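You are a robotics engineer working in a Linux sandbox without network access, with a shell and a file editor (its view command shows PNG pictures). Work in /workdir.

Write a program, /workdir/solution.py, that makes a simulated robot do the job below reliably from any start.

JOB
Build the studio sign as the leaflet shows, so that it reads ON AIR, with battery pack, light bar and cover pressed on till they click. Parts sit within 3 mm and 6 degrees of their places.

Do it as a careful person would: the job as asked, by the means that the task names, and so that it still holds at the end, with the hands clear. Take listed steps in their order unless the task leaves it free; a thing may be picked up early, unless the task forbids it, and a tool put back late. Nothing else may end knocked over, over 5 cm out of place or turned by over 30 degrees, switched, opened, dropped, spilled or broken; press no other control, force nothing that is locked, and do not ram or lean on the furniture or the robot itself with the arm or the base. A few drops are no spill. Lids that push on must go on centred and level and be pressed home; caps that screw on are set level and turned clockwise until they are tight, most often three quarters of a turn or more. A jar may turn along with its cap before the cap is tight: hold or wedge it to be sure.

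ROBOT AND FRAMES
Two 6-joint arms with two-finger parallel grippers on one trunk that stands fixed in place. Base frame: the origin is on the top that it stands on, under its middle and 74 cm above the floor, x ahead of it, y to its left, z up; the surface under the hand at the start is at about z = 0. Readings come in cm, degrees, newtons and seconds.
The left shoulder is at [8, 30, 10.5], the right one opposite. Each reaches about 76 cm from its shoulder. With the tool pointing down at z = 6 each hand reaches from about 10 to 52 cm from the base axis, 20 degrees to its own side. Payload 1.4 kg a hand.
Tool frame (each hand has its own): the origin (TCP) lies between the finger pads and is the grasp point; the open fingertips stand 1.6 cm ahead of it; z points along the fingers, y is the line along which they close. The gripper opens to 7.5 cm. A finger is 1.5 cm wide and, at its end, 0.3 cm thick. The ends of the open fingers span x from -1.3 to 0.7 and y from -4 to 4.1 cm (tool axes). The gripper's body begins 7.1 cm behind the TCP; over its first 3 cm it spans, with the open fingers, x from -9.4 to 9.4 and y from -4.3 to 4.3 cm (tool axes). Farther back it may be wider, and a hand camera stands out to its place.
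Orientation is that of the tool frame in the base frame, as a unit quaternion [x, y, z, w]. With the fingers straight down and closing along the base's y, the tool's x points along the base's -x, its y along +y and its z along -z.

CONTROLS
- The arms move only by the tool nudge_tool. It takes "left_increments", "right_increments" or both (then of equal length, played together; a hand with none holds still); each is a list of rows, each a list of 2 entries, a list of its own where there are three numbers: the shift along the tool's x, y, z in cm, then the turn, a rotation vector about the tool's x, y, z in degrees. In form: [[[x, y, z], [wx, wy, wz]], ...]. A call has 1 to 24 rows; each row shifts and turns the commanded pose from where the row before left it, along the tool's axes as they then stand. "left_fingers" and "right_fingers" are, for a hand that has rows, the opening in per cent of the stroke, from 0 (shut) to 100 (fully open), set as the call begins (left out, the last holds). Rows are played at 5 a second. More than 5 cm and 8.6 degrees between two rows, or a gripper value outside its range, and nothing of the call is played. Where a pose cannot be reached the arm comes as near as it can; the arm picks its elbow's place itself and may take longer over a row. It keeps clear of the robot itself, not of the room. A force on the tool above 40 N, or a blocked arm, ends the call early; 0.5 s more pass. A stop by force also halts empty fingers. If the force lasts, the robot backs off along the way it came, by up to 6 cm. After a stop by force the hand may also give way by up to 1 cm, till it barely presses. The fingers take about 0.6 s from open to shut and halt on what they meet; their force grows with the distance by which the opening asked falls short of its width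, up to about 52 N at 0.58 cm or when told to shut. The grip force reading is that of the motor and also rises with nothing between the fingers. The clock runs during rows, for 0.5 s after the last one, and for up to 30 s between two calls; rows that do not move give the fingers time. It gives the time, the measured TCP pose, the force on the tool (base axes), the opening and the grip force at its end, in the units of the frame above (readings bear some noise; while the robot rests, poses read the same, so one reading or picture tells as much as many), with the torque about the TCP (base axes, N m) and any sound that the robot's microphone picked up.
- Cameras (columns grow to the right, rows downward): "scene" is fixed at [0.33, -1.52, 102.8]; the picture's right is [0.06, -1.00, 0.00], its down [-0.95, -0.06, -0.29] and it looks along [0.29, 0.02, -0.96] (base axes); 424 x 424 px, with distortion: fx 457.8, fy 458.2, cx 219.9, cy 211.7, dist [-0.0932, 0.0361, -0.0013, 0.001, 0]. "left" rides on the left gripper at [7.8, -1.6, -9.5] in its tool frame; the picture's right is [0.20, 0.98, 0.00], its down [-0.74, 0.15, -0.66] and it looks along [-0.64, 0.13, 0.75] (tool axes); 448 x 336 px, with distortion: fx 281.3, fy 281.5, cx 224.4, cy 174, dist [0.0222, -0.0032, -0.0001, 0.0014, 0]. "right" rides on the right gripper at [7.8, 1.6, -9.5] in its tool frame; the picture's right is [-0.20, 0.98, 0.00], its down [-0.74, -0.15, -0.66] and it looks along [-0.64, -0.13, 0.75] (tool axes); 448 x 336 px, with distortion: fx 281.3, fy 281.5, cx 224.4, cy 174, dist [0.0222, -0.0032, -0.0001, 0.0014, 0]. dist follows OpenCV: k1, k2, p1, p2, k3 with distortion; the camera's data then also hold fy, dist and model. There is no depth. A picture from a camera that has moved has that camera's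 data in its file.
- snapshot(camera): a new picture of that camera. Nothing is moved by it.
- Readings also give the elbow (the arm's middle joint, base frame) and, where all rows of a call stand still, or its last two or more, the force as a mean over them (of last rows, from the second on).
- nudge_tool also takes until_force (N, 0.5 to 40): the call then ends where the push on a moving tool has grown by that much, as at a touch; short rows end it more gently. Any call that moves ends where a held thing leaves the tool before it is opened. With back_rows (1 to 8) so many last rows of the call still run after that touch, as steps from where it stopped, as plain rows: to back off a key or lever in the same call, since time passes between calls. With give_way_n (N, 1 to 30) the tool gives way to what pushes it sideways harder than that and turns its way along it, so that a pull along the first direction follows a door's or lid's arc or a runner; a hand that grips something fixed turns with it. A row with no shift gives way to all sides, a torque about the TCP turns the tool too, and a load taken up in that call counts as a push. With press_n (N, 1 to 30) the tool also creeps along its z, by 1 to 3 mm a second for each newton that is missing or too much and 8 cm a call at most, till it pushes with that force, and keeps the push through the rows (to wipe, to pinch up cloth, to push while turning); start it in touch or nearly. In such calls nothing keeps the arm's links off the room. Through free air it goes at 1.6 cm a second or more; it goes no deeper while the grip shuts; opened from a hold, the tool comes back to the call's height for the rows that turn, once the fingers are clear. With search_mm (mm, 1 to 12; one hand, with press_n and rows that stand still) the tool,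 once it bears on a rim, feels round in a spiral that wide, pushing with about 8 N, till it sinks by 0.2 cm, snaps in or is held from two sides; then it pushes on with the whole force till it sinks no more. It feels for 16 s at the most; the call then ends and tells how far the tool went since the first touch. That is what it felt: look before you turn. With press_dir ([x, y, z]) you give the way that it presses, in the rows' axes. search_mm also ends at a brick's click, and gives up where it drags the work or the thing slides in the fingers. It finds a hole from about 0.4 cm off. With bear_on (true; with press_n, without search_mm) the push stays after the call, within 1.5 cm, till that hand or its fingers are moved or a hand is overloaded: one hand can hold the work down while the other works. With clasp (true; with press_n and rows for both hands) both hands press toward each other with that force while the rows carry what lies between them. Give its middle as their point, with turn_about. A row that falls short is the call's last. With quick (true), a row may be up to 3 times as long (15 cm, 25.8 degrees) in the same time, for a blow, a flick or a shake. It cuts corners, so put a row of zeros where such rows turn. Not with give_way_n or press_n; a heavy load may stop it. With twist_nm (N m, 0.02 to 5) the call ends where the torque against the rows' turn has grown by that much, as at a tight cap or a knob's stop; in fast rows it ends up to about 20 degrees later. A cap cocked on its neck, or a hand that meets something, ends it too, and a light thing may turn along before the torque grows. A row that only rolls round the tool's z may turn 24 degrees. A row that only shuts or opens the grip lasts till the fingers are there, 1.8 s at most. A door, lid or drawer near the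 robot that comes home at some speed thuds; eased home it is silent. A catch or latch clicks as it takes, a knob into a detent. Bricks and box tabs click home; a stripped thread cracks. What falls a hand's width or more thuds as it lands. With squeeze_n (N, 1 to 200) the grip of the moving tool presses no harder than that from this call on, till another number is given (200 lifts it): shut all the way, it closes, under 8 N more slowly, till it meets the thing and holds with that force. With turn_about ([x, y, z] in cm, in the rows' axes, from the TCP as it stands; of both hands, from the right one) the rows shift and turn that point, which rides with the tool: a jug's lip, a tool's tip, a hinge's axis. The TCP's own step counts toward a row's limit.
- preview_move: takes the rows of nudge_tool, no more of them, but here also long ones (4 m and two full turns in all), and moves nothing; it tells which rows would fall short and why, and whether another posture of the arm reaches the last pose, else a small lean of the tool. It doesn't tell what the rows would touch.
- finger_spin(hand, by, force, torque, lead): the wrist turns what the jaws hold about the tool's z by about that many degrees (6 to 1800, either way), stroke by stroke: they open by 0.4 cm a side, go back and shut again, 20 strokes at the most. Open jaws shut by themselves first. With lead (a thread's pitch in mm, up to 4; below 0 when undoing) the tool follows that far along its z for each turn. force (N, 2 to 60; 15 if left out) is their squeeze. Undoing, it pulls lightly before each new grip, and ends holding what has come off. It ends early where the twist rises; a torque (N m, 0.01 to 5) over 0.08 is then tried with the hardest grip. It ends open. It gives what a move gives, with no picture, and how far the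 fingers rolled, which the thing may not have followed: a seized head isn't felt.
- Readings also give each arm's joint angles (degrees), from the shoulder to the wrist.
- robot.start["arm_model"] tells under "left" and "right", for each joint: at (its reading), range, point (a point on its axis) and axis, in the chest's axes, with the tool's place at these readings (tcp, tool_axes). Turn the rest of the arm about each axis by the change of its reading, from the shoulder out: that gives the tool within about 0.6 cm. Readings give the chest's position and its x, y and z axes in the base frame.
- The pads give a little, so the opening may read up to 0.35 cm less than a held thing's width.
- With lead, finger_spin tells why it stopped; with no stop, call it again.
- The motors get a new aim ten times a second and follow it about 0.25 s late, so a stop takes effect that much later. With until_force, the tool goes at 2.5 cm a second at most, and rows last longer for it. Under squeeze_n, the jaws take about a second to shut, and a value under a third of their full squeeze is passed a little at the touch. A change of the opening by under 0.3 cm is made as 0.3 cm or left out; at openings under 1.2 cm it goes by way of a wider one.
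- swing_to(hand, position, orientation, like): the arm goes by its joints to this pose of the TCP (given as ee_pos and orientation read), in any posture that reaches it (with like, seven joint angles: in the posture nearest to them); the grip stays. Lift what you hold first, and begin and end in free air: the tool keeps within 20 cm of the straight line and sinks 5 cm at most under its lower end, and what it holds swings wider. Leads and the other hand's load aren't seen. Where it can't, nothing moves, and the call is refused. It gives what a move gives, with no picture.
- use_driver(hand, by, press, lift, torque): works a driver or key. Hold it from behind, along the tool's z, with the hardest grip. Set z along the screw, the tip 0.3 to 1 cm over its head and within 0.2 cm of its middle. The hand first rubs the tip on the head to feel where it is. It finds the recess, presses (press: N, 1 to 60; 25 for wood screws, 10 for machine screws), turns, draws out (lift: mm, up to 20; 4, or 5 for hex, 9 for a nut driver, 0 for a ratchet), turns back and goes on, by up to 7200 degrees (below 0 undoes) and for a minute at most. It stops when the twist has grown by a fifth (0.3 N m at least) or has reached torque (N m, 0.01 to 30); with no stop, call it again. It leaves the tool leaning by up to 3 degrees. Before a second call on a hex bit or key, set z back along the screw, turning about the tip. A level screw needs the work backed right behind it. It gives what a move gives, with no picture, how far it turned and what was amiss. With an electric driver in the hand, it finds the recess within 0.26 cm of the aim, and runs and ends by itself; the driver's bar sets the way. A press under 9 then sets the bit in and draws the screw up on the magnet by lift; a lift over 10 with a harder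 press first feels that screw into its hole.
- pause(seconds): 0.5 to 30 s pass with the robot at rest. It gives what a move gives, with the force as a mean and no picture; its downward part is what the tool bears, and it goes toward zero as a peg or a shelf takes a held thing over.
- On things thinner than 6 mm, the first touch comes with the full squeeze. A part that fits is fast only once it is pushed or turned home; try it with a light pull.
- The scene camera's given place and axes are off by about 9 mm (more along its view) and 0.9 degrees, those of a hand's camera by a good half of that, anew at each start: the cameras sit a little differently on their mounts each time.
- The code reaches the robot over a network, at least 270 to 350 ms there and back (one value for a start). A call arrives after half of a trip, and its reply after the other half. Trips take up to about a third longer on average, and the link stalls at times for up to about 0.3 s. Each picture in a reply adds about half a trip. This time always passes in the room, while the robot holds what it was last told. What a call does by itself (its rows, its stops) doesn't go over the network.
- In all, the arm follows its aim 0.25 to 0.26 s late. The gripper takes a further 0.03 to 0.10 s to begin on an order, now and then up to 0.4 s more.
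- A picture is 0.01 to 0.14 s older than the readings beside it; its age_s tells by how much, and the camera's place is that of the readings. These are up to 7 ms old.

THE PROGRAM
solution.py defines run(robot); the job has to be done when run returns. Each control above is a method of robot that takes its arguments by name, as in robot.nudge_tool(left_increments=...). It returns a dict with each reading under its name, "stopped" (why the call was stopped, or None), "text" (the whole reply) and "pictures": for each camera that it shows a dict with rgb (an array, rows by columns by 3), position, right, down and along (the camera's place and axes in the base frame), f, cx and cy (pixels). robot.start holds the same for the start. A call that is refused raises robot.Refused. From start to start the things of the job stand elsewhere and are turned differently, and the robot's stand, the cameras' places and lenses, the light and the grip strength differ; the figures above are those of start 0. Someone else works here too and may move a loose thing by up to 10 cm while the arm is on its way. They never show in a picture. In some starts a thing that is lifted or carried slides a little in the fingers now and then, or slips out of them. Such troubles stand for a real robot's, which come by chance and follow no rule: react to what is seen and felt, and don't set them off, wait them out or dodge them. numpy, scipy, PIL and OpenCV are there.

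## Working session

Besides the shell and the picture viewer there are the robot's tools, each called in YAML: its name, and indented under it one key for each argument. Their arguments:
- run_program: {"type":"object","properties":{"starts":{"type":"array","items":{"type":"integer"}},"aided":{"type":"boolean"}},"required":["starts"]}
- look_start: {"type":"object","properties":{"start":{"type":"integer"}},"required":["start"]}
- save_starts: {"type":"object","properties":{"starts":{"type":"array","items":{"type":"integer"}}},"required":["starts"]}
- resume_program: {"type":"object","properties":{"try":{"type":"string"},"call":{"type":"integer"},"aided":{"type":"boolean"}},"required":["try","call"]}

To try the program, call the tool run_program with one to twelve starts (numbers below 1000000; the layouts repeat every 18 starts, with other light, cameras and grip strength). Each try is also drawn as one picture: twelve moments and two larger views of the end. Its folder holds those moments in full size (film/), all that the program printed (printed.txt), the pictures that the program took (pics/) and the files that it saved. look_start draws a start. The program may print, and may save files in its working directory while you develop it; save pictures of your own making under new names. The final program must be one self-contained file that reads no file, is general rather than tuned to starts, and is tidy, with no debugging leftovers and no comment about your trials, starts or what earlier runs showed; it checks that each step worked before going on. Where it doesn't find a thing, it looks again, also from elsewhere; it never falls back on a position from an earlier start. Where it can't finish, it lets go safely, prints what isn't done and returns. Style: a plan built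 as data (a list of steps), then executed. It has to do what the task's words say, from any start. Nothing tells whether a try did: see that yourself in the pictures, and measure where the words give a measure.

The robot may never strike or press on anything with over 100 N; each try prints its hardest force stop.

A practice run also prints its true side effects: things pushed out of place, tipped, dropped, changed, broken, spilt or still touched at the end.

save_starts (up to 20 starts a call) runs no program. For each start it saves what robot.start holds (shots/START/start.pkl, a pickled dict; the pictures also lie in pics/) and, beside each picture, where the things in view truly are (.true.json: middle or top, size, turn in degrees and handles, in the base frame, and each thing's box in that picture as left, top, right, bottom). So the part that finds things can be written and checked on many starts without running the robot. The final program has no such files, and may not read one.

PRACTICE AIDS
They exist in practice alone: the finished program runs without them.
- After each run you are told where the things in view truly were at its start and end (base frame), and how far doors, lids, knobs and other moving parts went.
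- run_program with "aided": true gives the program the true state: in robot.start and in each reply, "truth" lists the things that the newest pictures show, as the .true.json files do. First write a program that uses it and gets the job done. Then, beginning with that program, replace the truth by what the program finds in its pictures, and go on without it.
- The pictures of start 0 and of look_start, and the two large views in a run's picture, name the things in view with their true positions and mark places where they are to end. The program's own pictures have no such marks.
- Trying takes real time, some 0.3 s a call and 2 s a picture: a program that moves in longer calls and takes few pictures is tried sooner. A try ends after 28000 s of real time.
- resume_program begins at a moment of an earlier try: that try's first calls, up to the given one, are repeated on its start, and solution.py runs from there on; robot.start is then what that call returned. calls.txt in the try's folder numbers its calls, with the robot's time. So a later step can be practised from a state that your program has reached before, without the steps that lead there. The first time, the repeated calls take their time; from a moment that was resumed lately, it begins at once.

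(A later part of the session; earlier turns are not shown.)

```bash
cd /workdir; cat src/i_eyes.py src/j_plan.py
```

```text
# ---------------------------------------------------------------- looking

def corners(obstacle):
    T, half = obstacle
    return apply(T, lattice(*[(-h, h) for h in half]))


def blueness(rgb):
    r, g, b = np.moveaxis(rgb, -1, 0)
    return np.clip((np.minimum(b - r, 2 * (g - r)) / (r + g + b + 10) - 0.03) / 0.04, -1, 1)


def find_board(view):
    """The board's pose in the frame of the view, from its colour; None if nothing like it is seen."""
    xs, ys = np.arange(-5, 80, 0.5), np.arange(-85, 85, 0.5)
    pixels = view.project(lattice(xs, ys, [BOARD_TOP])).reshape(len(xs), len(ys), 2)
    top_view = (view.lookup(blueness(view.rgb), pixels) * view.lookup(view.free, pixels)).astype(np.float32)
    best = (1500, None)
    for turn in range(-20, 21, 2):
        local = lattice(np.arange(-22, 22.1, 0.5), np.arange(-42, 42.1, 0.5), [0]) @ rot(Z, turn)
        beyond = (np.abs(local[:, :2]) - BOARD_HALF).max(1)
        plinth = (np.abs(local[:, :2] - (PLINTH_X, 0)) < PLINTH_HALF).all(1)
        template = np.where(plinth, -1, np.where(beyond < 0, 1, -1.0 * (beyond < 3))).reshape(89, 169)
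        match = cv2.matchTemplate(top_view, template.astype(np.float32), cv2.TM_CCORR)
        i, j = np.unravel_index(match.argmax(), match.shape)
        if match[i, j] > best[0]:
            best = (match[i, j], pose(rot(Z, turn), (xs[i] + 22, ys[j] + 42, 0)))
    return best[1]


def tool_orientations():
    return np.array([rot(Z, turn) @ rot(Y, pitch) @ rot(X, roll) @ DOWN
                     for turn in range(0, 360, 15) for pitch in range(-42, 43, 12) for roll in range(-40, 41, 20)])


ORIENTATIONS = tool_orientations()
SURPRISE = np.diag([0.2, 0.2, 0.2, 0.25, 0.25, 0.25]) ** 2


class Eyes:
    """Takes pictures, ties them to the site and finds places to look from."""

    def __init__(self, robot, world):
        self.robot, self.world = robot, world
        self.scene_pose = None

    def picture(self, camera):
        return View(self.robot.snapshot(camera=camera)["pictures"][camera], camera)

    def occluders(self, skip=()):
        return [(SITE, np.eye(4))] + [(part.shape, part.pose) for part in self.world.standing(skip)] + [
            (arm.part.shape, arm.pose() @ arm.hold) for arm in self.world.arms.values()
            if arm.part is not None and arm.part not in skip]

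    def hide_arms(self, view, arms, grow):
        for arm in arms:
            boxes = arm.boxes()
            hulls = [apply(arm.pose(), hull) for hull in finger_hulls(arm.opening)]
            view.free = view.free & ~cover(view, hulls + [corners(b) for b in boxes[:4] + boxes[7:]], grow)

    def match_site(self, view, pivot, covariance):
        others = self.occluders()[1:]
        return match_edges(lambda motion: edge_samples([view], SITE, np.eye(4), [(shape, motion @ T) for shape, T in others],
                                                       motion), pivot, covariance)

    def find_site(self):
        """Finds the board in the scene picture, and from it where the robot stands."""
        view = self.picture("scene")
        self.hide_arms(view, self.world.arms.values(), 4)
        board = find_board(view)
        if board is None:
            raise Trouble("the work board is not to be seen")
        given = view.T
        view.T = inv(board) @ given
        motion, _, fit = self.match_site(view, np.zeros(3), np.diag([1, 1, 0.7, 0.7, 0.7, 1.5]) ** 2)
        view.T = inv(motion) @ view.T
        if fit.mean() < 0.3:
            raise Trouble("the work board is not clearly seen")
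        self.scene_pose = view.T
        board = given @ inv(view.T)
        ray = board[:3, 3] - given[:3, 3]
        middle = given[:3, 3] - ray * given[2, 3] / ray[2]
        self.world.calibration.stand = inv(pose(rot(Z, rotvec(board[:3, :3])[2]), middle))
        return view

    def scene(self):
        view = self.picture("scene")
        view.T = self.scene_pose
        self.hide_arms(view, self.world.arms.values(), 2)
        return view

    def calibrate_mount(self, arm):
        shots = []
        for opening in (4.5, 2.0, STROKE):
            arm.fingers(opening)
            shots.append((self.picture(arm.side), arm.opening))
        arm.mount, fit = fit_mount(arm.side, shots)
        return fit

    def look(self, arm):
        """A picture of the arm's camera, placed by the edges of the site, which also calibrates the arm."""
        view = self.picture(arm.side)
        arm.note(inverse(arm.side, view.T @ inv(nominal_mount(arm.side))))
        view.arm = arm
        view.T = arm.pose() @ arm.mount
        view.free = view.frame & ~gripper_mask(view, arm.mount, arm.opening)
        self.hide_arms(view, [self.world.other(arm)], 2)
        self.register(view)
        return view

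    def register(self, view):
        """Learns from the site's edges in a view where its arm really is. A poor match calls for a wider search."""
        arm, calibration = view.arm, self.world.calibration
        pivot, doubt = arm.pose()[:3, 3], calibration.uncertainty(arm.side, arm.q, arm.pose()[:3, 3])
        spread = doubt + SURPRISE
        motion, samples, fit = self.match_site(view, pivot, spread)
        view.fit = 0
        if len(fit) > 250 and fit.mean() < 0.6:
            wider = self.match_site(view, pivot, spread + 25 * SURPRISE)
            if wider[2].mean() > max(0.62, fit.mean() + 0.1):
                motion, samples, fit = wider
                spread = spread + 25 * SURPRISE
                calibration.forget(arm.side)
        if len(fit) < 20 or fit.mean() < (0.45 if np.trace(doubt[:3, :3]) < 1 else 0.62):
            return
        _, points, tangents = samples[0]
        axis = np.abs(tangents).argmax(1)
        sound = np.array([fit[axis == k].sum() > 3 + 0.33 * (axis == k).sum() for k in range(3)])[axis]
        if sound.sum() >= max(15, len(sound) / 2):
            _, H, g, _ = fit_motion([(view, points[sound], tangents[sound])], pivot, spread, (2, 2), motion)
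            calibration.learn(arm.side, arm.q, pivot, H, -g)
            view.T, view.fit = arm.pose() @ arm.mount, fit.mean()

    def fit_part(self, part, place, views, covariance):
        """The pose near place that best suits the views, and how well it does (0 to 1)."""
        others = self.occluders([part])
        motion, _, fit = match_edges(lambda motion: edge_samples(views, part.shape, place, others, motion),
                                     apply(place, part.middle), covariance)
        return motion @ place, fit.mean()

    def measure_held(self, arm, views, slack):
        """Where the part sits in the hand, and how well that suits the views; slack is how far (cm) it may have slid."""
        tool, hold = arm.pose(), arm.grasp.between_pads(arm.hold)
        lever = apply(hold, arm.part.middle) - (0, 0, 0.5)
        spread = np.diag([slack, 0.04, slack, 0.5, 1 + 8 * slack, 0.5]) ** 2
        J = np.kron(np.eye(2), tool[:3, :3]) @ np.block([[np.eye(3), np.radians(np.cross(np.eye(3), lever)).T],
                                                         [np.zeros((3, 3)), np.eye(3)]])
        place, fit = self.fit_part(arm.part, tool @ hold, views, J @ spread @ J.T)
        return inv(tool) @ place, fit

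    def in_sight(self, eye, points, skip=(), screens=()):
        """The share of the points that nothing known hides from the eye."""
        hidden = screened(list(screens) + self.world.surroundings, points, eye)
        for shape, T in self.occluders(skip):
            hidden |= shape.hides(T, points, eye)
        return 1 - hidden.mean()

    def vantages(self, arms, points, distance, dislike, skip=(), keep_clear=()):
        """Arms and postures that show the points, the best first; dislike rates lines of sight (unit vectors, n by 3)."""
        target, found = np.mean(points, 0), []
        for arm in arms:
            obstacles = self.world.obstacles() + self.world.rooted(self.world.other(arm)) + list(keep_clear)
            costs, postures = [], []
            for scale, column, row in lattice((0.75, 1, 1.25, 1.6, 2.1), (-0.2, 0, 0.2), (-0.18, -0.38)):
                sight = ORIENTATIONS @ arm.mount[:3, :3] @ unit((column, row, 1))
                T = np.tile(np.eye(4), (len(sight), 1, 1))
                T[:, :3, :3] = ORIENTATIONS
                T[:, :3, 3] = target - scale * distance * sight - ORIENTATIONS @ arm.mount[:3, 3]
                q = arm.joints(T)
                usable = (leeway(q) > 3) & (T[:, 2, 3] > ABOVE_LOOSE_THINGS + 1.6)
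                local = ((points - T[:, None, :3, 3]) @ ORIENTATIONS - arm.mount[:3, 3]) @ arm.mount[:3, :3]
                u, v = local[..., 0] / local[..., 2], local[..., 1] / local[..., 2]
                framed = (np.abs(u) < 0.72) & (v > -0.56) & ((v < -0.06) | (np.abs(u) < 0.15) & (v < 0.3))
                cost = (dislike(sight) + 2.5 * abs(math.log(scale)) + 2 * abs(column) + 4 * (1 - framed.mean(1))
                        + np.linalg.norm((q - arm.q) * JOINT_LEVER, axis=1) / 80 + self.world.disfavour(sight) / 2
                        + np.maximum(0, q[:, 0] - 50) * np.maximum(0, -q[:, 1]) / 250)
                costs.append(cost[usable])
                postures.append(q[usable])
            costs, postures = np.concatenate(costs), np.vstack(postures)
            mine = []
            for batch in np.array_split(np.argsort(costs), 1 + len(costs) // 200):
                if not len(batch) or len(mine) >= 12 and costs[batch[0]] > sorted(c for c, _, _ in mine)[4] or len(mine) > 80:
                    break
                centres, radii, T = self.world.balls(arm, postures[batch], STROKE)
                room = self.world.room(arm, postures[batch], STROKE, obstacles)
                for k in np.flatnonzero(((centres[..., 2] - radii).min(1) > ABOVE_LOOSE_THINGS)
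                                        & (room > self.world.margin(arm, postures[batch[0]]) + 0.3)):
                    q = postures[batch[k]]
                    if all(np.abs(q - other).max() > 10 for _, _, other in mine):
                        seen = self.in_sight(apply(T[k], arm.mount[:3, 3]), points, skip, keep_clear)
                        mine.append((costs[batch[k]] + 6 * (1 - seen), arm, q))
            found += mine
        return [(arm, q) for _, arm, q in sorted(found, key=lambda option: option[0])]

    def go_to_see(self, arms, points, distance, dislike, skip=(), keep_clear=()):
        """Takes one of the arms, which must be empty, to where it sees the points well; None if none can get there."""
        tried = []
        for arm, q in self.vantages(arms, points, distance, dislike, skip, keep_clear):
            if len(tried) < 4 and all(other is not arm or np.abs(q - before).max() > 20 for other, before in tried):
                tried.append((arm, q))
                path = self.world.way(arm, q, 0 if keep_clear else 2)
                if path:
                    self.world.go_along(arm, path)
                    if arm.opening < STROKE - 0.4:
                        arm.fingers(STROKE)
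                    return arm
        return None


# ---------------------------------------------------------------- choosing hands and grasps

LIFT, RELEASE_GAP = 3.0, 1.0
APPROACH_GAP = 2.4
PICK_STYLES = ((APPROACH_GAP, 0, 0), (1.3, 0, 1.5), (1.3, 6, 5), (1.3, -6, 5), (1.1, 12, 10), (1.1, -12, 10))
ATTITUDES = [np.eye(3)] + [rot(axis, angle) for axis in (X, Y) for angle in (-90, 90)]
MEETING_TURNS = Rotation.random(1500, random_state=1).as_matrix()
MEETING_PLACES = lattice((24, 31), (-9, 0, 9), (21, 28))


def stand_off(part, grasp):
    """How far the hand goes back from a grasp until its fingertips are well clear of the part."""
    return apply(inv(grasp.T), part.shape.corners)[:, 2].min().clip(-4.5, 0) * -1 + 3.6


class Option:
    """One way of doing a move, with its cost."""

    def __init__(self, cost, arm, grasp, **details):
        self.cost, self.arm, self.grasp, self.lean = cost, arm, grasp, np.eye(4)
        self.__dict__.update(details)


def cheapest(options):
    return min(options, key=lambda option: option.cost, default=None)


class Planner:
    """Works out which hand takes a part, how, and whether it must be set down or handed over on its way."""

    def __init__(self, world):
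        self.world = world
        self.rooted = None

    def strain(self, arm, tools):
        """A cost for each run of tool poses (..., k, 4, 4); infinite where one is out of reach."""
        spare = leeway(arm.joints(tools)).min(-1)
        return np.where(spare > 2, 12 / np.maximum(spare, 2), np.inf)

    def tightness(self, arm, tools, opening, obstacles):
        """A cost for poses that lead away from a part, the first of them at the part; infinite where one collides."""
        centres, radii, _ = self.world.balls(arm, arm.joints(tools), opening)
        radii = radii + 0.4 * (radii > 1.5)
        obstacles = obstacles + self.rooted[self.world.other(arm).side]
        room = np.minimum(clearance(centres, radii, obstacles, 2), self.world.own_clearance(arm, centres, radii))
        return math.inf if room.min() < 0.1 or room[-1] < 0.4 else 1.2 / (room[1:].min() + 0.15)

    def ways_in(self, part, grasp, place, lean=np.eye(4)):
        back = stand_off(part, grasp)
        return np.array([place @ grasp.T @ lean @ shift(0, 0, -d) for d in (0, 1, (1 + back) / 2, back)])

    def pick(self, arm, part, grasp, place, obstacles, styles):
        """The grasp as an option, with a narrower opening or a sideways lean if the room calls for it."""
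        if (place @ grasp.T)[2, 2] > -0.3:
            return None
        best = None
        for extra, angle, penalty in styles:
            if best and grasp.cost + penalty > best.cost:
                break
            opening = min(STROKE, grasp.width + extra)
            lean = turn_at(rot(X, angle), FINGERTIP) @ shift(0, 0, -opening / 2 * math.sin(math.radians(abs(angle))))
            tools = self.ways_in(part, grasp, place, lean)
            cost = grasp.cost + penalty + self.strain(arm, np.vstack([tools, [shift(0, 0, LIFT) @ tools[0]]]))
            if np.isfinite(cost):
                cost += self.tightness(arm, tools, opening, obstacles)
            if cost < (best.cost if best else math.inf):
                best = Option(cost, arm, grasp, opening=opening, lean=lean)
        return best

    def put(self, arm, part, grasp, place, rise, obstacles):
        """The cost of lowering the part onto a place from rise above it, letting go and drawing back."""
        down = np.array([shift(0, 0, h) @ place @ grasp.T for h in (0, 1, rise / 2, rise)])
        away = self.ways_in(part, grasp, place)
        cost = grasp.cost + self.strain(arm, np.vstack([down, away]))
        if np.isfinite(cost):
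            cost += max(0, arm.drag(down[-1]) - 8) / 2
        for tools, opening in ((away, grasp.width + RELEASE_GAP), (down, grasp.width)):
            if np.isfinite(cost):
                cost += self.tightness(arm, tools, opening, obstacles) / 2
        return cost

    def survey(self):
        self.rooted = {side: self.world.rooted(arm) for side, arm in self.world.arms.items()}

    def picks(self, part, place, grasps, styles=PICK_STYLES):
        self.survey()
        obstacles = self.world.obstacles([part])
        found = [self.pick(arm, part, grasp, place, obstacles, styles) for arm in self.world.arms.values() for grasp in grasps]
        return [option for option in found if option]

    def seatings(self, part, holds=None):
        obstacles = self.world.obstacles([part])
        holds = holds or [(arm, grasp) for arm in self.world.arms.values() for grasp in part.grasps]
        found = [cheapest(Option(self.put(arm, part, grasp, seat, part.depth + 2, obstacles) + 1.5 * grasp.cost,
                                 arm, grasp, seat=seat) for seat in part.seats)
                 for arm, grasp in holds if grasp.T[2, 2] < -0.3]
        return [option for option in found if np.isfinite(option.cost)]

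    def spots(self, part, attitude):
        """Free places on the board or the table for the part, turned about the vertical from an attitude."""
        resting = pose(attitude) @ shift(-part.middle)
        resting[2, 3] -= apply(resting, part.shape.corners)[:, 2].min()
        reach = np.linalg.norm(apply(resting, part.shape.corners)[:, :2], axis=1).max()
        points = lattice(np.arange(-24, 12, 2.5), np.arange(-32, 33, 2.5))
        beyond = (np.abs(points) - BOARD_HALF).max(1)
        points = np.column_stack([points, np.where(beyond < 0, BOARD_TOP, 0)])[np.abs(beyond) > min(reach, 3.5) + 0.7]
        turns = np.array([pose(rot(Z, turn)) for turn in range(0, 360, 20)])
        places = np.array([shift(point) @ turns for point in points]).reshape(-1, 4, 4)
        feeler = np.unique(np.round(apply(resting, part.balls[:, :3]) * (1, 1, 0) / 1.5) * 1.5, axis=0) + (0, 0, 2.4)
        centres = feeler @ places[:, :3, :3].transpose(0, 2, 1) + places[:, None, :3, 3]
        obstacles = [b for b in self.world.obstacles([part]) if b is not BOARD]
        return places[clearance(centres, np.full(len(feeler), 2.3), obstacles) > 0] @ resting

    def relay(self, part, firsts, lasts, attitude=np.eye(3)):
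        """The best of the first holds for setting the part down so that one of the last holds can take it up."""
        places, obstacles = self.spots(part, attitude), self.world.obstacles([part])
        firsts, lasts = [sorted((o for o in options if attitude[2] @ o.grasp.T[:3, 2] < -0.3), key=lambda o: o.cost)[:14]
                         for options in (firsts, lasts)]
        if not (len(places) and firsts and lasts):
            return None
        tables = [np.array([o.cost + self.strain(o.arm, (places @ o.grasp.T @ shift(0, 0, -2))[:, None]) for o in options])
                  for options in (firsts, lasts)]
        hope = tables[0].min(0) + tables[1].min(0) + self.world.disfavour(places[:, :3, 0]) / 2
        best = None
        for k in np.argsort(hope)[:60]:
            if not hope[k] < (best.cost - 1.5 if best else math.inf):
                break
            first = cheapest(Option(firsts[i].cost + self.put(firsts[i].arm, part, firsts[i].grasp, places[k], LIFT, obstacles),
                                    firsts[i].arm, firsts[i].grasp) for i in np.argsort(tables[0][:, k])[:3])
            onward = [(lasts[i].cost, self.pick(lasts[i].arm, part, lasts[i].grasp, places[k], obstacles, PICK_STYLES[:1]))
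                      for i in np.argsort(tables[1][:, k])[:3]]
            cost = first.cost + min([c + option.cost for c, option in onward if option], default=math.inf)
            if cost < (best.cost if best else math.inf):
                best = Option(cost, first.arm, first.grasp, move="set down", place=places[k])
        return best

    def hand_gap(self, part, giver, taker):
        """The least gap between two hands on one part, while the one comes and the other leaves."""
        def hand(option, extra, back):
            return carried(option.grasp.T @ shift(0, 0, -back), gripper_balls(option.arm.mount, option.grasp.width + extra))

        holding, taking = hand(giver, 0, 0), hand(taker, 0, 0)
        return min([ball_gap(holding, hand(taker, APPROACH_GAP, back)) for back in (0, 2.5)]
                   + [ball_gap(taking, hand(giver, RELEASE_GAP, back)) for back in (0, 2.5)])

    def meeting(self, part, giver, taker, places, hope, obstacles):
        """The first of the places where both arms are clear of each other and of the room."""
        for k in np.argsort(hope)[:25]:
            if np.isinf(hope[k]):
                break
            tools = [self.ways_in(part, o.grasp, places[k])[[0, -1]] for o in (giver, taker)]
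            if np.isinf(self.strain(giver.arm, tools[0]) + self.strain(taker.arm, tools[1])):
                continue
            postures = [o.arm.joints(T) for o, T in zip((giver, taker), tools)]
            links = [link_boxes(self.world.calibration.forward(o.arm.side, q[0])[1]) for o, q in zip((giver, taker), postures)]
            if all(self.world.room(o.arm, q, o.grasp.width + 2, obstacles + other).min() > 2.5
                   for o, q, other in zip((giver, taker), postures, links[::-1])):
                return k
        return None

    def hand_over(self, part, givers, takers):
        """The best pair of holds, and a place in the air where the part can go from the one to the other.

        The cameras should look down there, away from the leaflet and the wall, which are as white as the letters.
        """
        places = np.tile(np.eye(4), (len(MEETING_PLACES), len(MEETING_TURNS), 1, 1))
        places[..., :3, :3] = MEETING_TURNS
        places[..., :3, 3] = MEETING_PLACES[:, None] - MEETING_TURNS @ part.middle
        places = (self.world.calibration.base() @ places).reshape(-1, 4, 4)
        obstacles, tables, best = self.world.obstacles([part]), {}, None

        def table(option):
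            if option not in tables:
                tools = places @ option.grasp.T
                sight = tools[:, :3, :3] @ unit(FINGERTIP + Z - option.arm.mount[:3, 3])
                tables[option] = (self.strain(option.arm, tools[:, None]) + (1 + tools[:, 2, 2]) ** 2
                                  + 4 * np.maximum(0, sight @ unit(X + Z) + 0.35))
            return tables[option]

        pairs = sorted(((a.cost + b.cost, a, b) for a in givers for b in takers if a.arm is not b.arm), key=lambda p: p[0])
        for cost, giver, taker in pairs[:1500]:
            if best and cost + 3 > best.cost:
                break
            between = self.hand_gap(part, giver, taker)
            if between > 0.5:
                hope = table(giver) + table(taker) + self.world.disfavour(places[:, :3, 0])
                cost += 2 / between
                if cost + hope.min() < (best.cost if best else math.inf):
                    k = self.meeting(part, giver, taker, places, hope, obstacles)
                    if k is not None and cost + hope[k] < (best.cost if best else math.inf):
                        best = Option(cost + hope[k], giver.arm, giver.grasp, move="hand over", place=places[k], taker=taker)
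        return best

    def onward_holds(self, part, seatings):
        """All holds from which one more transfer should lead to a hold for seating."""
        found = []
        for arm in self.world.arms.values():
            takers = sorted((s for s in seatings if s.arm is not arm), key=lambda s: s.cost)[:6]
            for grasp in part.grasps:
                option = Option(grasp.cost + 4, arm, grasp)
                hand = carried(grasp.T, gripper_balls(arm.mount, grasp.width + RELEASE_GAP))
                if (grasp.T[2, 2] < -0.6 and (hand[:, 2] - hand[:, 3]).min() > 0.2
                        or any(self.hand_gap(part, option, taker) > 0.6 for taker in takers)):
                    found.append(option)
        return found

    def next_move(self, part, holds):
        """Of the holds that the part may be in, the best, with what to do next: seat, set down or hand over."""
        self.survey()
        seatings = self.seatings(part)
        options = [Option(hold.cost + s.cost, s.arm, s.grasp, move="seat", seat=s.seat) for hold in holds
                   for s in ([s for s in seatings if (s.arm, s.grasp) == (hold.arm, hold.grasp)]
                             if hold.grasp in part.grasps else self.seatings(part, [(hold.arm, hold.grasp)]))]

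        def consider(search, effort, lasts, *more):
            if holds and lasts and (cheapest(holds).cost + cheapest(lasts).cost + effort + 2
                                    < min([option.cost for option in options], default=math.inf)):
                option = search(part, holds, lasts, *more)
                if option:
                    option.cost += effort
                    options.append(option)

        consider(self.relay, 4, seatings * (not part.tall))
        consider(self.hand_over, 3, seatings)
        if not options:
            onward = self.onward_holds(part, seatings)
            consider(self.relay, 4, onward, max(ATTITUDES, key=lambda R: R[2] @ part.pose[2, :3]))
            consider(self.hand_over, 3, onward)
        if not options:
            raise Trouble(f"no way to take the {part.name} to its place")
        return cheapest(options)
```

```bash
cd /workdir; cat src/k_find.py
```

```text
# ---------------------------------------------------------------- finding the parts

LEVEL = np.diag([0.35, 0.35, 0.08, 0.6, 0.6, 6]) ** 2
PROPPED = np.diag([0.5, 0.5, 0.5, 4, 4, 4]) ** 2
IN_SLOT = np.diag([0.06, 0.06, 0.4, 1.5, 1.5, 1]) ** 2
VIEW_ERROR = np.diag([0.12, 0.12, 0.12, 0.5, 0.5, 0.5]) ** 2
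PATCH_MERIT, CLEAR_LEAD, SIDES_TO_TRY = 0.09, 2.5, 4
OVERVIEWS = lattice((-22, -4, 12), (-30, -10, 10, 28, 44), [1])


def ramp(values, no, yes):
    return np.clip(2 * (values - no) / (yes - no) - 1, -1, 1)


def tints(rgb):
    """Warmth, greenness and lightness, on a log scale."""
    r, g, b = np.moveaxis(np.log(rgb + 4), -1, 0)
    return np.stack([r - b, g - (r + b) / 2, (r + g + b) / 3], -1)


def ground(points):
    """The height of the table, the board or the plinth under points."""
    on_plinth = (np.abs(points[..., :2] - (PLINTH_X, 0)) < PLINTH_HALF).all(-1)
    return np.where(on_plinth, PLINTH_TOP, BOARD_TOP * (np.abs(points[..., :2]) < BOARD_HALF).all(-1))


def skin(view, part, T, spot):
    """The nearest point of the part's body in each small patch of the picture round a spot, and its paint.

    The metal bar mirrors what is round it, so only its upper face counts.
    """
    points, paint, eye = apply(T, part.body), part.paint, view.T[:3, 3]
    if part.lamps is not None:
        above = part.body + part.grain * T[2, :3]
        upper = ((above < part.shape.low) | (above > part.shape.high)).any(1)
        points, paint = points[upper], paint[upper]
    order = np.linalg.norm(points - eye, axis=1).argsort()
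    patches = np.floor(view.project(points[order]) * np.linalg.norm(spot - eye) / (1.5 * part.grain * view.f))
    nearest = order[np.unique(patches @ (1, 1e5), return_index=True)[1]]
    return points[nearest], paint[nearest]


def painted(view, points, paint):
    """How much the picture looks like the paint at each of the points."""
    return view.lookup(view.likeness, view.project(points), paint)


def glow(view, part, T, others):
    """Whether the face that should carry the part's lamps shows them (1), does not (-1) or cannot be seen (0)."""
    if part.lamps is None or T[:3, 2] @ unit(view.T[:3, 3] - T[:3, 3]) < 0.4:
        return 0
    face = apply(T, part.lamps)
    face = face[view.sees(face) & ~np.any([shape.hides(place, face, view.T[:3, 3]) for shape, place in others], 0)]
    if len(face) < 250:
        return 0
    share = (painted(view, face, YELLOW) > 0).mean()
    return min(ramp(share, 0.01, 0.06), ramp(share, 0.6, 0.4))


def lamps_right(view, part, T, others):
    """The pose, turned upside down if that is how the lamps show."""
    return max((T, T @ part.upside_down), key=lambda place: glow(view, part, place, others))


class Guess:
    """A pose that a part may be in, near a spot, and how well it suits the last view that it was held against."""

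    def __init__(self, part, T, spot=None):
        self.part, self.T = part, T
        self.spot = apply(T, part.middle) if spot is None else spot
        self.doubt, self.merit, self.edges, self.colour, self.shown = PROPPED, 0, 0, 0, 0

    def fitted(self, view, others, doubt, thorough=False):
        """A new guess, moved onto the edges in the view as far as the doubt allows."""
        part, pivot, T = self.part, apply(self.T, self.part.middle), lamps_right(view, self.part, self.T, others)
        if view.arm:
            doubt = doubt + view.arm.calibration.uncertainty(view.arm.side, view.arm.q, pivot)

        def sampler(motion):
            return edge_samples([view], part.shape, T, others, motion)

        if thorough:
            motion = match_edges(sampler, pivot, doubt)[0]
        else:
            reaches = [r for r in (8, 6, 4, 4) if r < 0.5 * view.f / np.linalg.norm(pivot - view.T[:3, 3])]
            motion = fit_motion(sampler(np.eye(4)), pivot, doubt, reaches + [3, 3])[0]
        motion, H, _, fit = fit_motion(sampler(motion), pivot, doubt, (2, 2), motion)
        step, prior = untwist(motion, pivot), np.linalg.inv(doubt)
        guess = Guess(part, motion @ T, self.spot).rated(view, others)
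        guess.doubt = np.linalg.inv(prior + H / 8) + VIEW_ERROR
        guess.edges = fit.sum() / max(len(fit), 20)
        guess.merit += 0.5 * part.grain * (fit - 0.4).sum() - 0.08 * step @ prior @ step
        return guess

    def rated(self, view, others):
        """Rates the guess by the colours alone."""
        part, eye = self.part, view.T[:3, 3]
        points, paint = skin(view, part, self.T, self.spot)
        shown = view.sees(points) & ~np.any([shape.hides(T, points, eye) for shape, T in others], 0)
        colours, self.shown = painted(view, points, paint) * shown, shown.mean()
        lit = glow(view, part, self.T, others)
        self.colour = 1 if lit > 0.8 else colours.sum() / max(np.count_nonzero(colours), 15)
        self.merit = PATCH_MERIT * colours.sum() + 2 * lit
        return self

    def faces(self, view):
        """How squarely the view shows the side that tells how the part is turned."""
        return abs(self.T[:3, :3] @ self.part.face @ unit(apply(self.T, self.part.middle) - view.T[:3, 3]))

    def sound(self):
        return self.edges > 0.35 and self.colour > 0.25 and self.edges + self.colour / 3 > 0.66


def rough_guesses(view, part, spot, reach, each):
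    """For each way of resting, so many different poses near a spot whose paint suits the picture best."""
    steps = 1.5 * part.grain * np.arange(-(reach // (1.5 * part.grain)), reach // (1.5 * part.grain) + 1)
    places = lattice(spot[0] + steps, spot[1] + steps, [0])
    places[:, 2] = ground(places)
    middle, found = places[len(places) // 2], []
    for rest in part.rests:
        guesses = []
        for turn in range(0, 180 if len(part.symmetries) > 1 and abs(rest[2, 2]) > 0.9 else 360, 4 if part.long else 10):
            T = pose(rot(Z, turn)) @ rest
            points, paint = skin(view, part, shift(middle) @ T, spot)
            scores = painted(view, points - middle + places[:, None], paint).sum(1)
            guesses.append(Guess(part, shift(places[scores.argmax()]) @ T, spot))
            guesses[-1].merit = PATCH_MERIT * scores.max()
        found += best_of(guesses, each)
    return found


def best_of(guesses, count):
    """The best guesses that are not alike."""
    kept = []
    for guess in sorted(guesses, key=lambda guess: -guess.merit):
        if len(kept) < count and all(guess.part is not other.part or guess.part.apart(guess.T, other.T) > 1.2 for other in kept):
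            kept.append(guess)
    return kept


class Finder:
    """Finds loose parts by their colour and tells them apart by their shape."""

    def __init__(self, world, eyes):
        self.world, self.eyes = world, eyes
        self.blues = {"scene": [], "left": [], "right": []}

    def study(self, view, sought):
        """Rates every pixel for each paint, from -1 to 1, but no higher than 0 where something else is known to be."""
        tint, blue = tints(view.rgb), (blueness(view.rgb) > 0.9) & view.free
        if blue.sum() > 2000:
            self.blues[view.camera].append(np.median(tint[blue], 0))
        board = np.median(self.blues[view.camera] or sum(self.blues.values(), []), 0)
        warm, green, light = np.moveaxis(tint - board, -1, 0)
        on_board = cover(view, [corners(BOARD)[1::2] * (0.97, 0.99, 1)], 0) & ~cover(view, [corners(PLINTH)], 3)
        grey = np.minimum.reduce([ramp(warm, 0.18, 0.36), ramp(warm - 0.25 * on_board, 0.8, 0.66), ramp(abs(green), 0.16, 0.08)])
        likeness = np.stack([np.minimum(grey, ramp(light, -0.8, -0.4)), ramp(green, 0.15, 0.35),
                             np.maximum(np.minimum(grey, ramp(light, 0.2, -0.2)), ramp(light, -0.5, -0.9)),
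                             ramp(green, -0.2, -0.45), np.minimum(ramp(green, 0.04, 0.14), ramp(warm, 0.4, 0.6))], -1)
        feet = [(self.world.calibration.base() @ T, half) for T, half in FEET]
        known = cover(view, [corners(b) for b in self.world.surroundings + feet]
                      + [[(*xy, PLINTH_TOP) for xy in slot] for slot in SLOTS], 1)
        known |= cover(view, [corners(b) for b in HOLDERS], 1) & (light < 0.5)
        for colour in range(YELLOW):
            alike = [apply(part.pose, part.shape.corners) for part in self.world.standing(sought) if colour in part.paint]
            likeness[(known | cover(view, alike, 1)) & (likeness[..., colour] > 0), colour] = 0
        view.likeness, view.bright = (likeness * view.free[..., None]).astype(np.float32), light > 0.3
        return view

    def find_leaflet(self, view):
        """Finds the leaflet on its easel behind the board; if it does not show, its whole row is kept out of."""
        self.world.surroundings = list(NEIGHBOURS)
        self.study(view, [])
        across = np.arange(-LEAFLET_HALF - 3, LEAFLET_HALF + 3.1, 0.25)
        strip = apply(LEAFLET, lattice([0], across, (0.6, 1.2, 1.8, 2.4)))
        weights = np.repeat(np.where(np.abs(across) < LEAFLET_HALF, 1, -1), 4)
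        places = np.arange(-15, 15, 0.25)
        scores = painted(view, strip + places[:, None, None] * Y, WHITE) @ weights / len(weights)
        y, half = (places[scores.argmax()], LEAFLET_HALF + 0.4) if scores.max() > 0.4 else (0, LEAFLET_HALF + 9)
        self.world.surroundings.append(box((-0.3, y - half, 0), (15, y + half, 30), LEAFLET))

    def patches(self, view, parts):
        """The middles of the patches of the parts' colour that nothing known accounts for, the largest first."""
        part, size = parts[0], 4 if view.arm else 2
        mask = (self.study(view, parts).likeness[..., part.colour] > 0) & (view.bright | (part.colour != WHITE))
        labels, count = ndimage.label(ndimage.binary_opening(mask, np.ones((size, size))), np.ones((3, 3)))
        height = np.mean([apply(rest, part.middle)[2] for rest in part.rests]) + BOARD_TOP
        found = []
        for label in range(1, count + 1):
            points = view.at_height(np.argwhere(labels == label)[:, ::-1], height)
            spot, length = points.mean(0), np.linalg.norm(np.ptp(points, axis=0))
            area = len(points) * (np.linalg.norm(spot - view.T[:3, 3]) / view.f) ** 2
            if (area > 4 and length > 7 if part.long else area > 0.8 and length < 16) and self.world.on_bench(spot):
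                found.append((area, spot))
        return [spot for _, spot in sorted(found, key=lambda patch: -patch[0])]

    def identify(self, view, parts, hint):
        """The best guesses for what a close view shows where the hint is."""
        others = self.eyes.occluders(parts)
        rough = [guess for part in parts for guess in rough_guesses(view, part, hint.spot, 2.5, 4)]
        seats = [Guess(part, part.seats[0] @ turn, hint.spot) for part in parts for turn in (np.eye(4), HALF_TURN)
                 if np.linalg.norm(apply(part.seats[0], part.middle) - hint.spot) < 4]
        level = best_of([guess.fitted(view, others, LEVEL) for guess in rough + [hint]]
                        + [guess.fitted(view, others, IN_SLOT) for guess in seats], 8)
        propped = [guess.fitted(view, others, PROPPED, rank < 3) for rank, guess in enumerate([hint] + level)]
        for guess in propped:
            guess.merit -= 1
        return best_of(level + propped, 2)

    def close_view(self, hint, parts, sights=()):
        """A view of the telling side of what the hint suggests, along another line than the sights; None if out of reach."""
        part, T = hint.part, hint.T

        def dislike(sight):
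            return (12 * (np.abs(sight @ T[:3, :3] @ part.face) - 0.77) ** 2 + 4 * (sight @ T[:3, 0]) ** 2
                    + sum(4 * np.exp(-((sight - old) ** 2).sum(1) / 0.25) for old in sights))

        arm = self.eyes.go_to_see(self.world.free_arms(), apply(T, part.shape.corners), 26 if part.long else 16, dislike, parts)
        return arm and self.study(self.eyes.look(arm), parts)

    def inspect(self, part, T, parts):
        """Looks at what seems to be the part, or another of the parts, from more sides if need be, and notes what it is."""
        hint, sights, best, lead = Guess(part, T), [], None, 0
        for _ in range(SIDES_TO_TRY):
            view = self.close_view(hint, parts, sights)
            if view is None:
                break
            sights.append(unit(hint.spot - view.T[:3, 3]))
            first, *rest = self.identify(view, parts, hint)
            print('   inspect', view.arm.side, '%.2f' % view.fit, hint.spot, *[describe(g) for g in (first, *rest)], 'f%.2f' % first.faces(view))  #DBG
            ahead = first.merit - max([guess.merit for guess in rest], default=0)
            if first.faces(view) < 0.45 or view.sees(apply(first.T, first.part.shape.corners)).sum() < 7:
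                ahead = min(ahead, CLEAR_LEAD) / 4
            if first.sound() and first.shown > 0.4 and ahead > lead:
                best, lead = first, ahead
            if lead > CLEAR_LEAD or first.colour < 0:
                break
            if first.colour > 0.3:
                hint = Guess(first.part, first.T)
        if best:
            best.part.pose, best.part.doubt = best.T, best.doubt
            print('  found', best.part.name, off_truth(best.part, best.T))  #DBG

    def sight(self, part, view):
        """Corrects the pose of a known part by a close view."""
        guess = Guess(part, part.pose).fitted(self.study(view, [part]), self.eyes.occluders([part]), part.doubt + LEVEL / 2, True)
        print('   sight', '%.2f' % view.fit, describe(guess), untwist(guess.T @ inv(part.pose), guess.spot), off_truth(part, guess.T))  #DBG
        if guess.edges < 0.4 or guess.colour < (0.2 if guess.faces(view) > 0.3 else -1) or gap(guess.T, part.pose)[1] > 25:
            part.doubt = None
            raise Trouble(f"the {part.name} is not as it was")
        part.pose, part.doubt = guess.T, guess.doubt
        return part.pose

    def confirm(self, part):
        """Looks whether a part that has been let go stands in its slot, the right way round."""
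        seat, others = part.seats[0], self.eyes.occluders([part])
        part.doubt = None
        view = self.close_view(Guess(part, seat), [part])
        if view:
            guess, *rest = best_of([Guess(part, seat @ turn).fitted(view, others, IN_SLOT, True) for turn in (np.eye(4), HALF_TURN)], 2)
            print('  confirm', view.arm.side, '%.2f' % view.fit, *[describe(g) for g in (guess, *rest)], untwist(guess.T @ inv(seat), seat[:3, 3]), 'apart %.2f' % part.apart(guess.T, seat), off_truth(part, seat))  #DBG
            if guess.sound():
                part.pose, part.doubt = guess.T, guess.doubt
        if not part.is_home():
            part.doubt = None
            self.locate(part)

    def review(self):
        """Looks from above whether the loose parts are still where they were, and finds again those that are not."""
        loose = [part for part in self.world.standing() if not part.seated]
        view = self.study(self.eyes.scene(), loose)
        for part in loose:
            guess = Guess(part, part.pose).rated(view, self.eyes.occluders([part]))
            if guess.shown > 0.4 and guess.colour < -0.6 and (guess.faces(view) > 0.3 or not part.tall):
                print('  gone', describe(guess), off_truth(part, part.pose))  #DBG
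                part.doubt = None
        for part in loose:
            self.locate(part)

    def outlooks(self, near):
        """Views to search, with ever more effort: from above as things are, with the arms aside, then from the hands."""
        yield self.eyes.scene()
        self.world.park()
        yield self.eyes.scene()
        for place in sorted(OVERVIEWS, key=lambda place: np.linalg.norm(place - near)):
            arm = self.eyes.go_to_see(self.world.free_arms(), place + lattice((-6, 6), (-9, 9), [0]), 32,
                                      lambda sight: 6 * (1 + sight[:, 2]))
            if arm:
                yield self.eyes.look(arm)
                yield self.eyes.scene()

    def missing(self, part):
        """The parts that have not been seen from close by and look like this one from afar."""
        return [other for other in self.world.parts.values()
                if other.doubt is None and (other.colour, other.long) == (part.colour, part.long)]

    def search(self, view, part, tried):
        """Inspects all in a view that looks like the part; no spot is tried more than twice."""
        done = []
        while self.missing(part):
            parts = self.missing(part)
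            spots = [spot for spot in self.patches(view, parts)
                     if sum(np.linalg.norm((spot - old)[:2]) < 1.5 for old in tried + done) < 2]
            if not spots:
                return
            done.append(spots[0])
            tried.append(spots[0])
            rough = [guess for some in parts for guess in rough_guesses(view, some, spots[0], 5 if part.long else 2, 1)]
            hint = best_of(rough, 1)[0]
            if hint.merit > 1.5:
                self.inspect(hint.part, hint.T, parts)

    def locate(self, part):
        """Makes sure that the part's pose is known from a close look. Letters that turn up on the way are noted too."""
        if part.doubt is None and part.pose is not None:
            self.inspect(part, part.pose, [part])
        if part.doubt is not None:
            return
        part.lose(part.last_pose if part.pose is None else part.pose)
        tried = []
        for count, view in enumerate(self.outlooks(np.zeros(3) if part.last_pose is None else part.last_pose[:3, 3])):
            self.search(view, part, tried)
            if count == 1 and part.doubt is None and part.last_pose is not None:
                self.inspect(part, part.last_pose, self.missing(part))
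            if part.doubt is not None:
                return
        raise Trouble(f"the {part.name} is nowhere to be seen")
```

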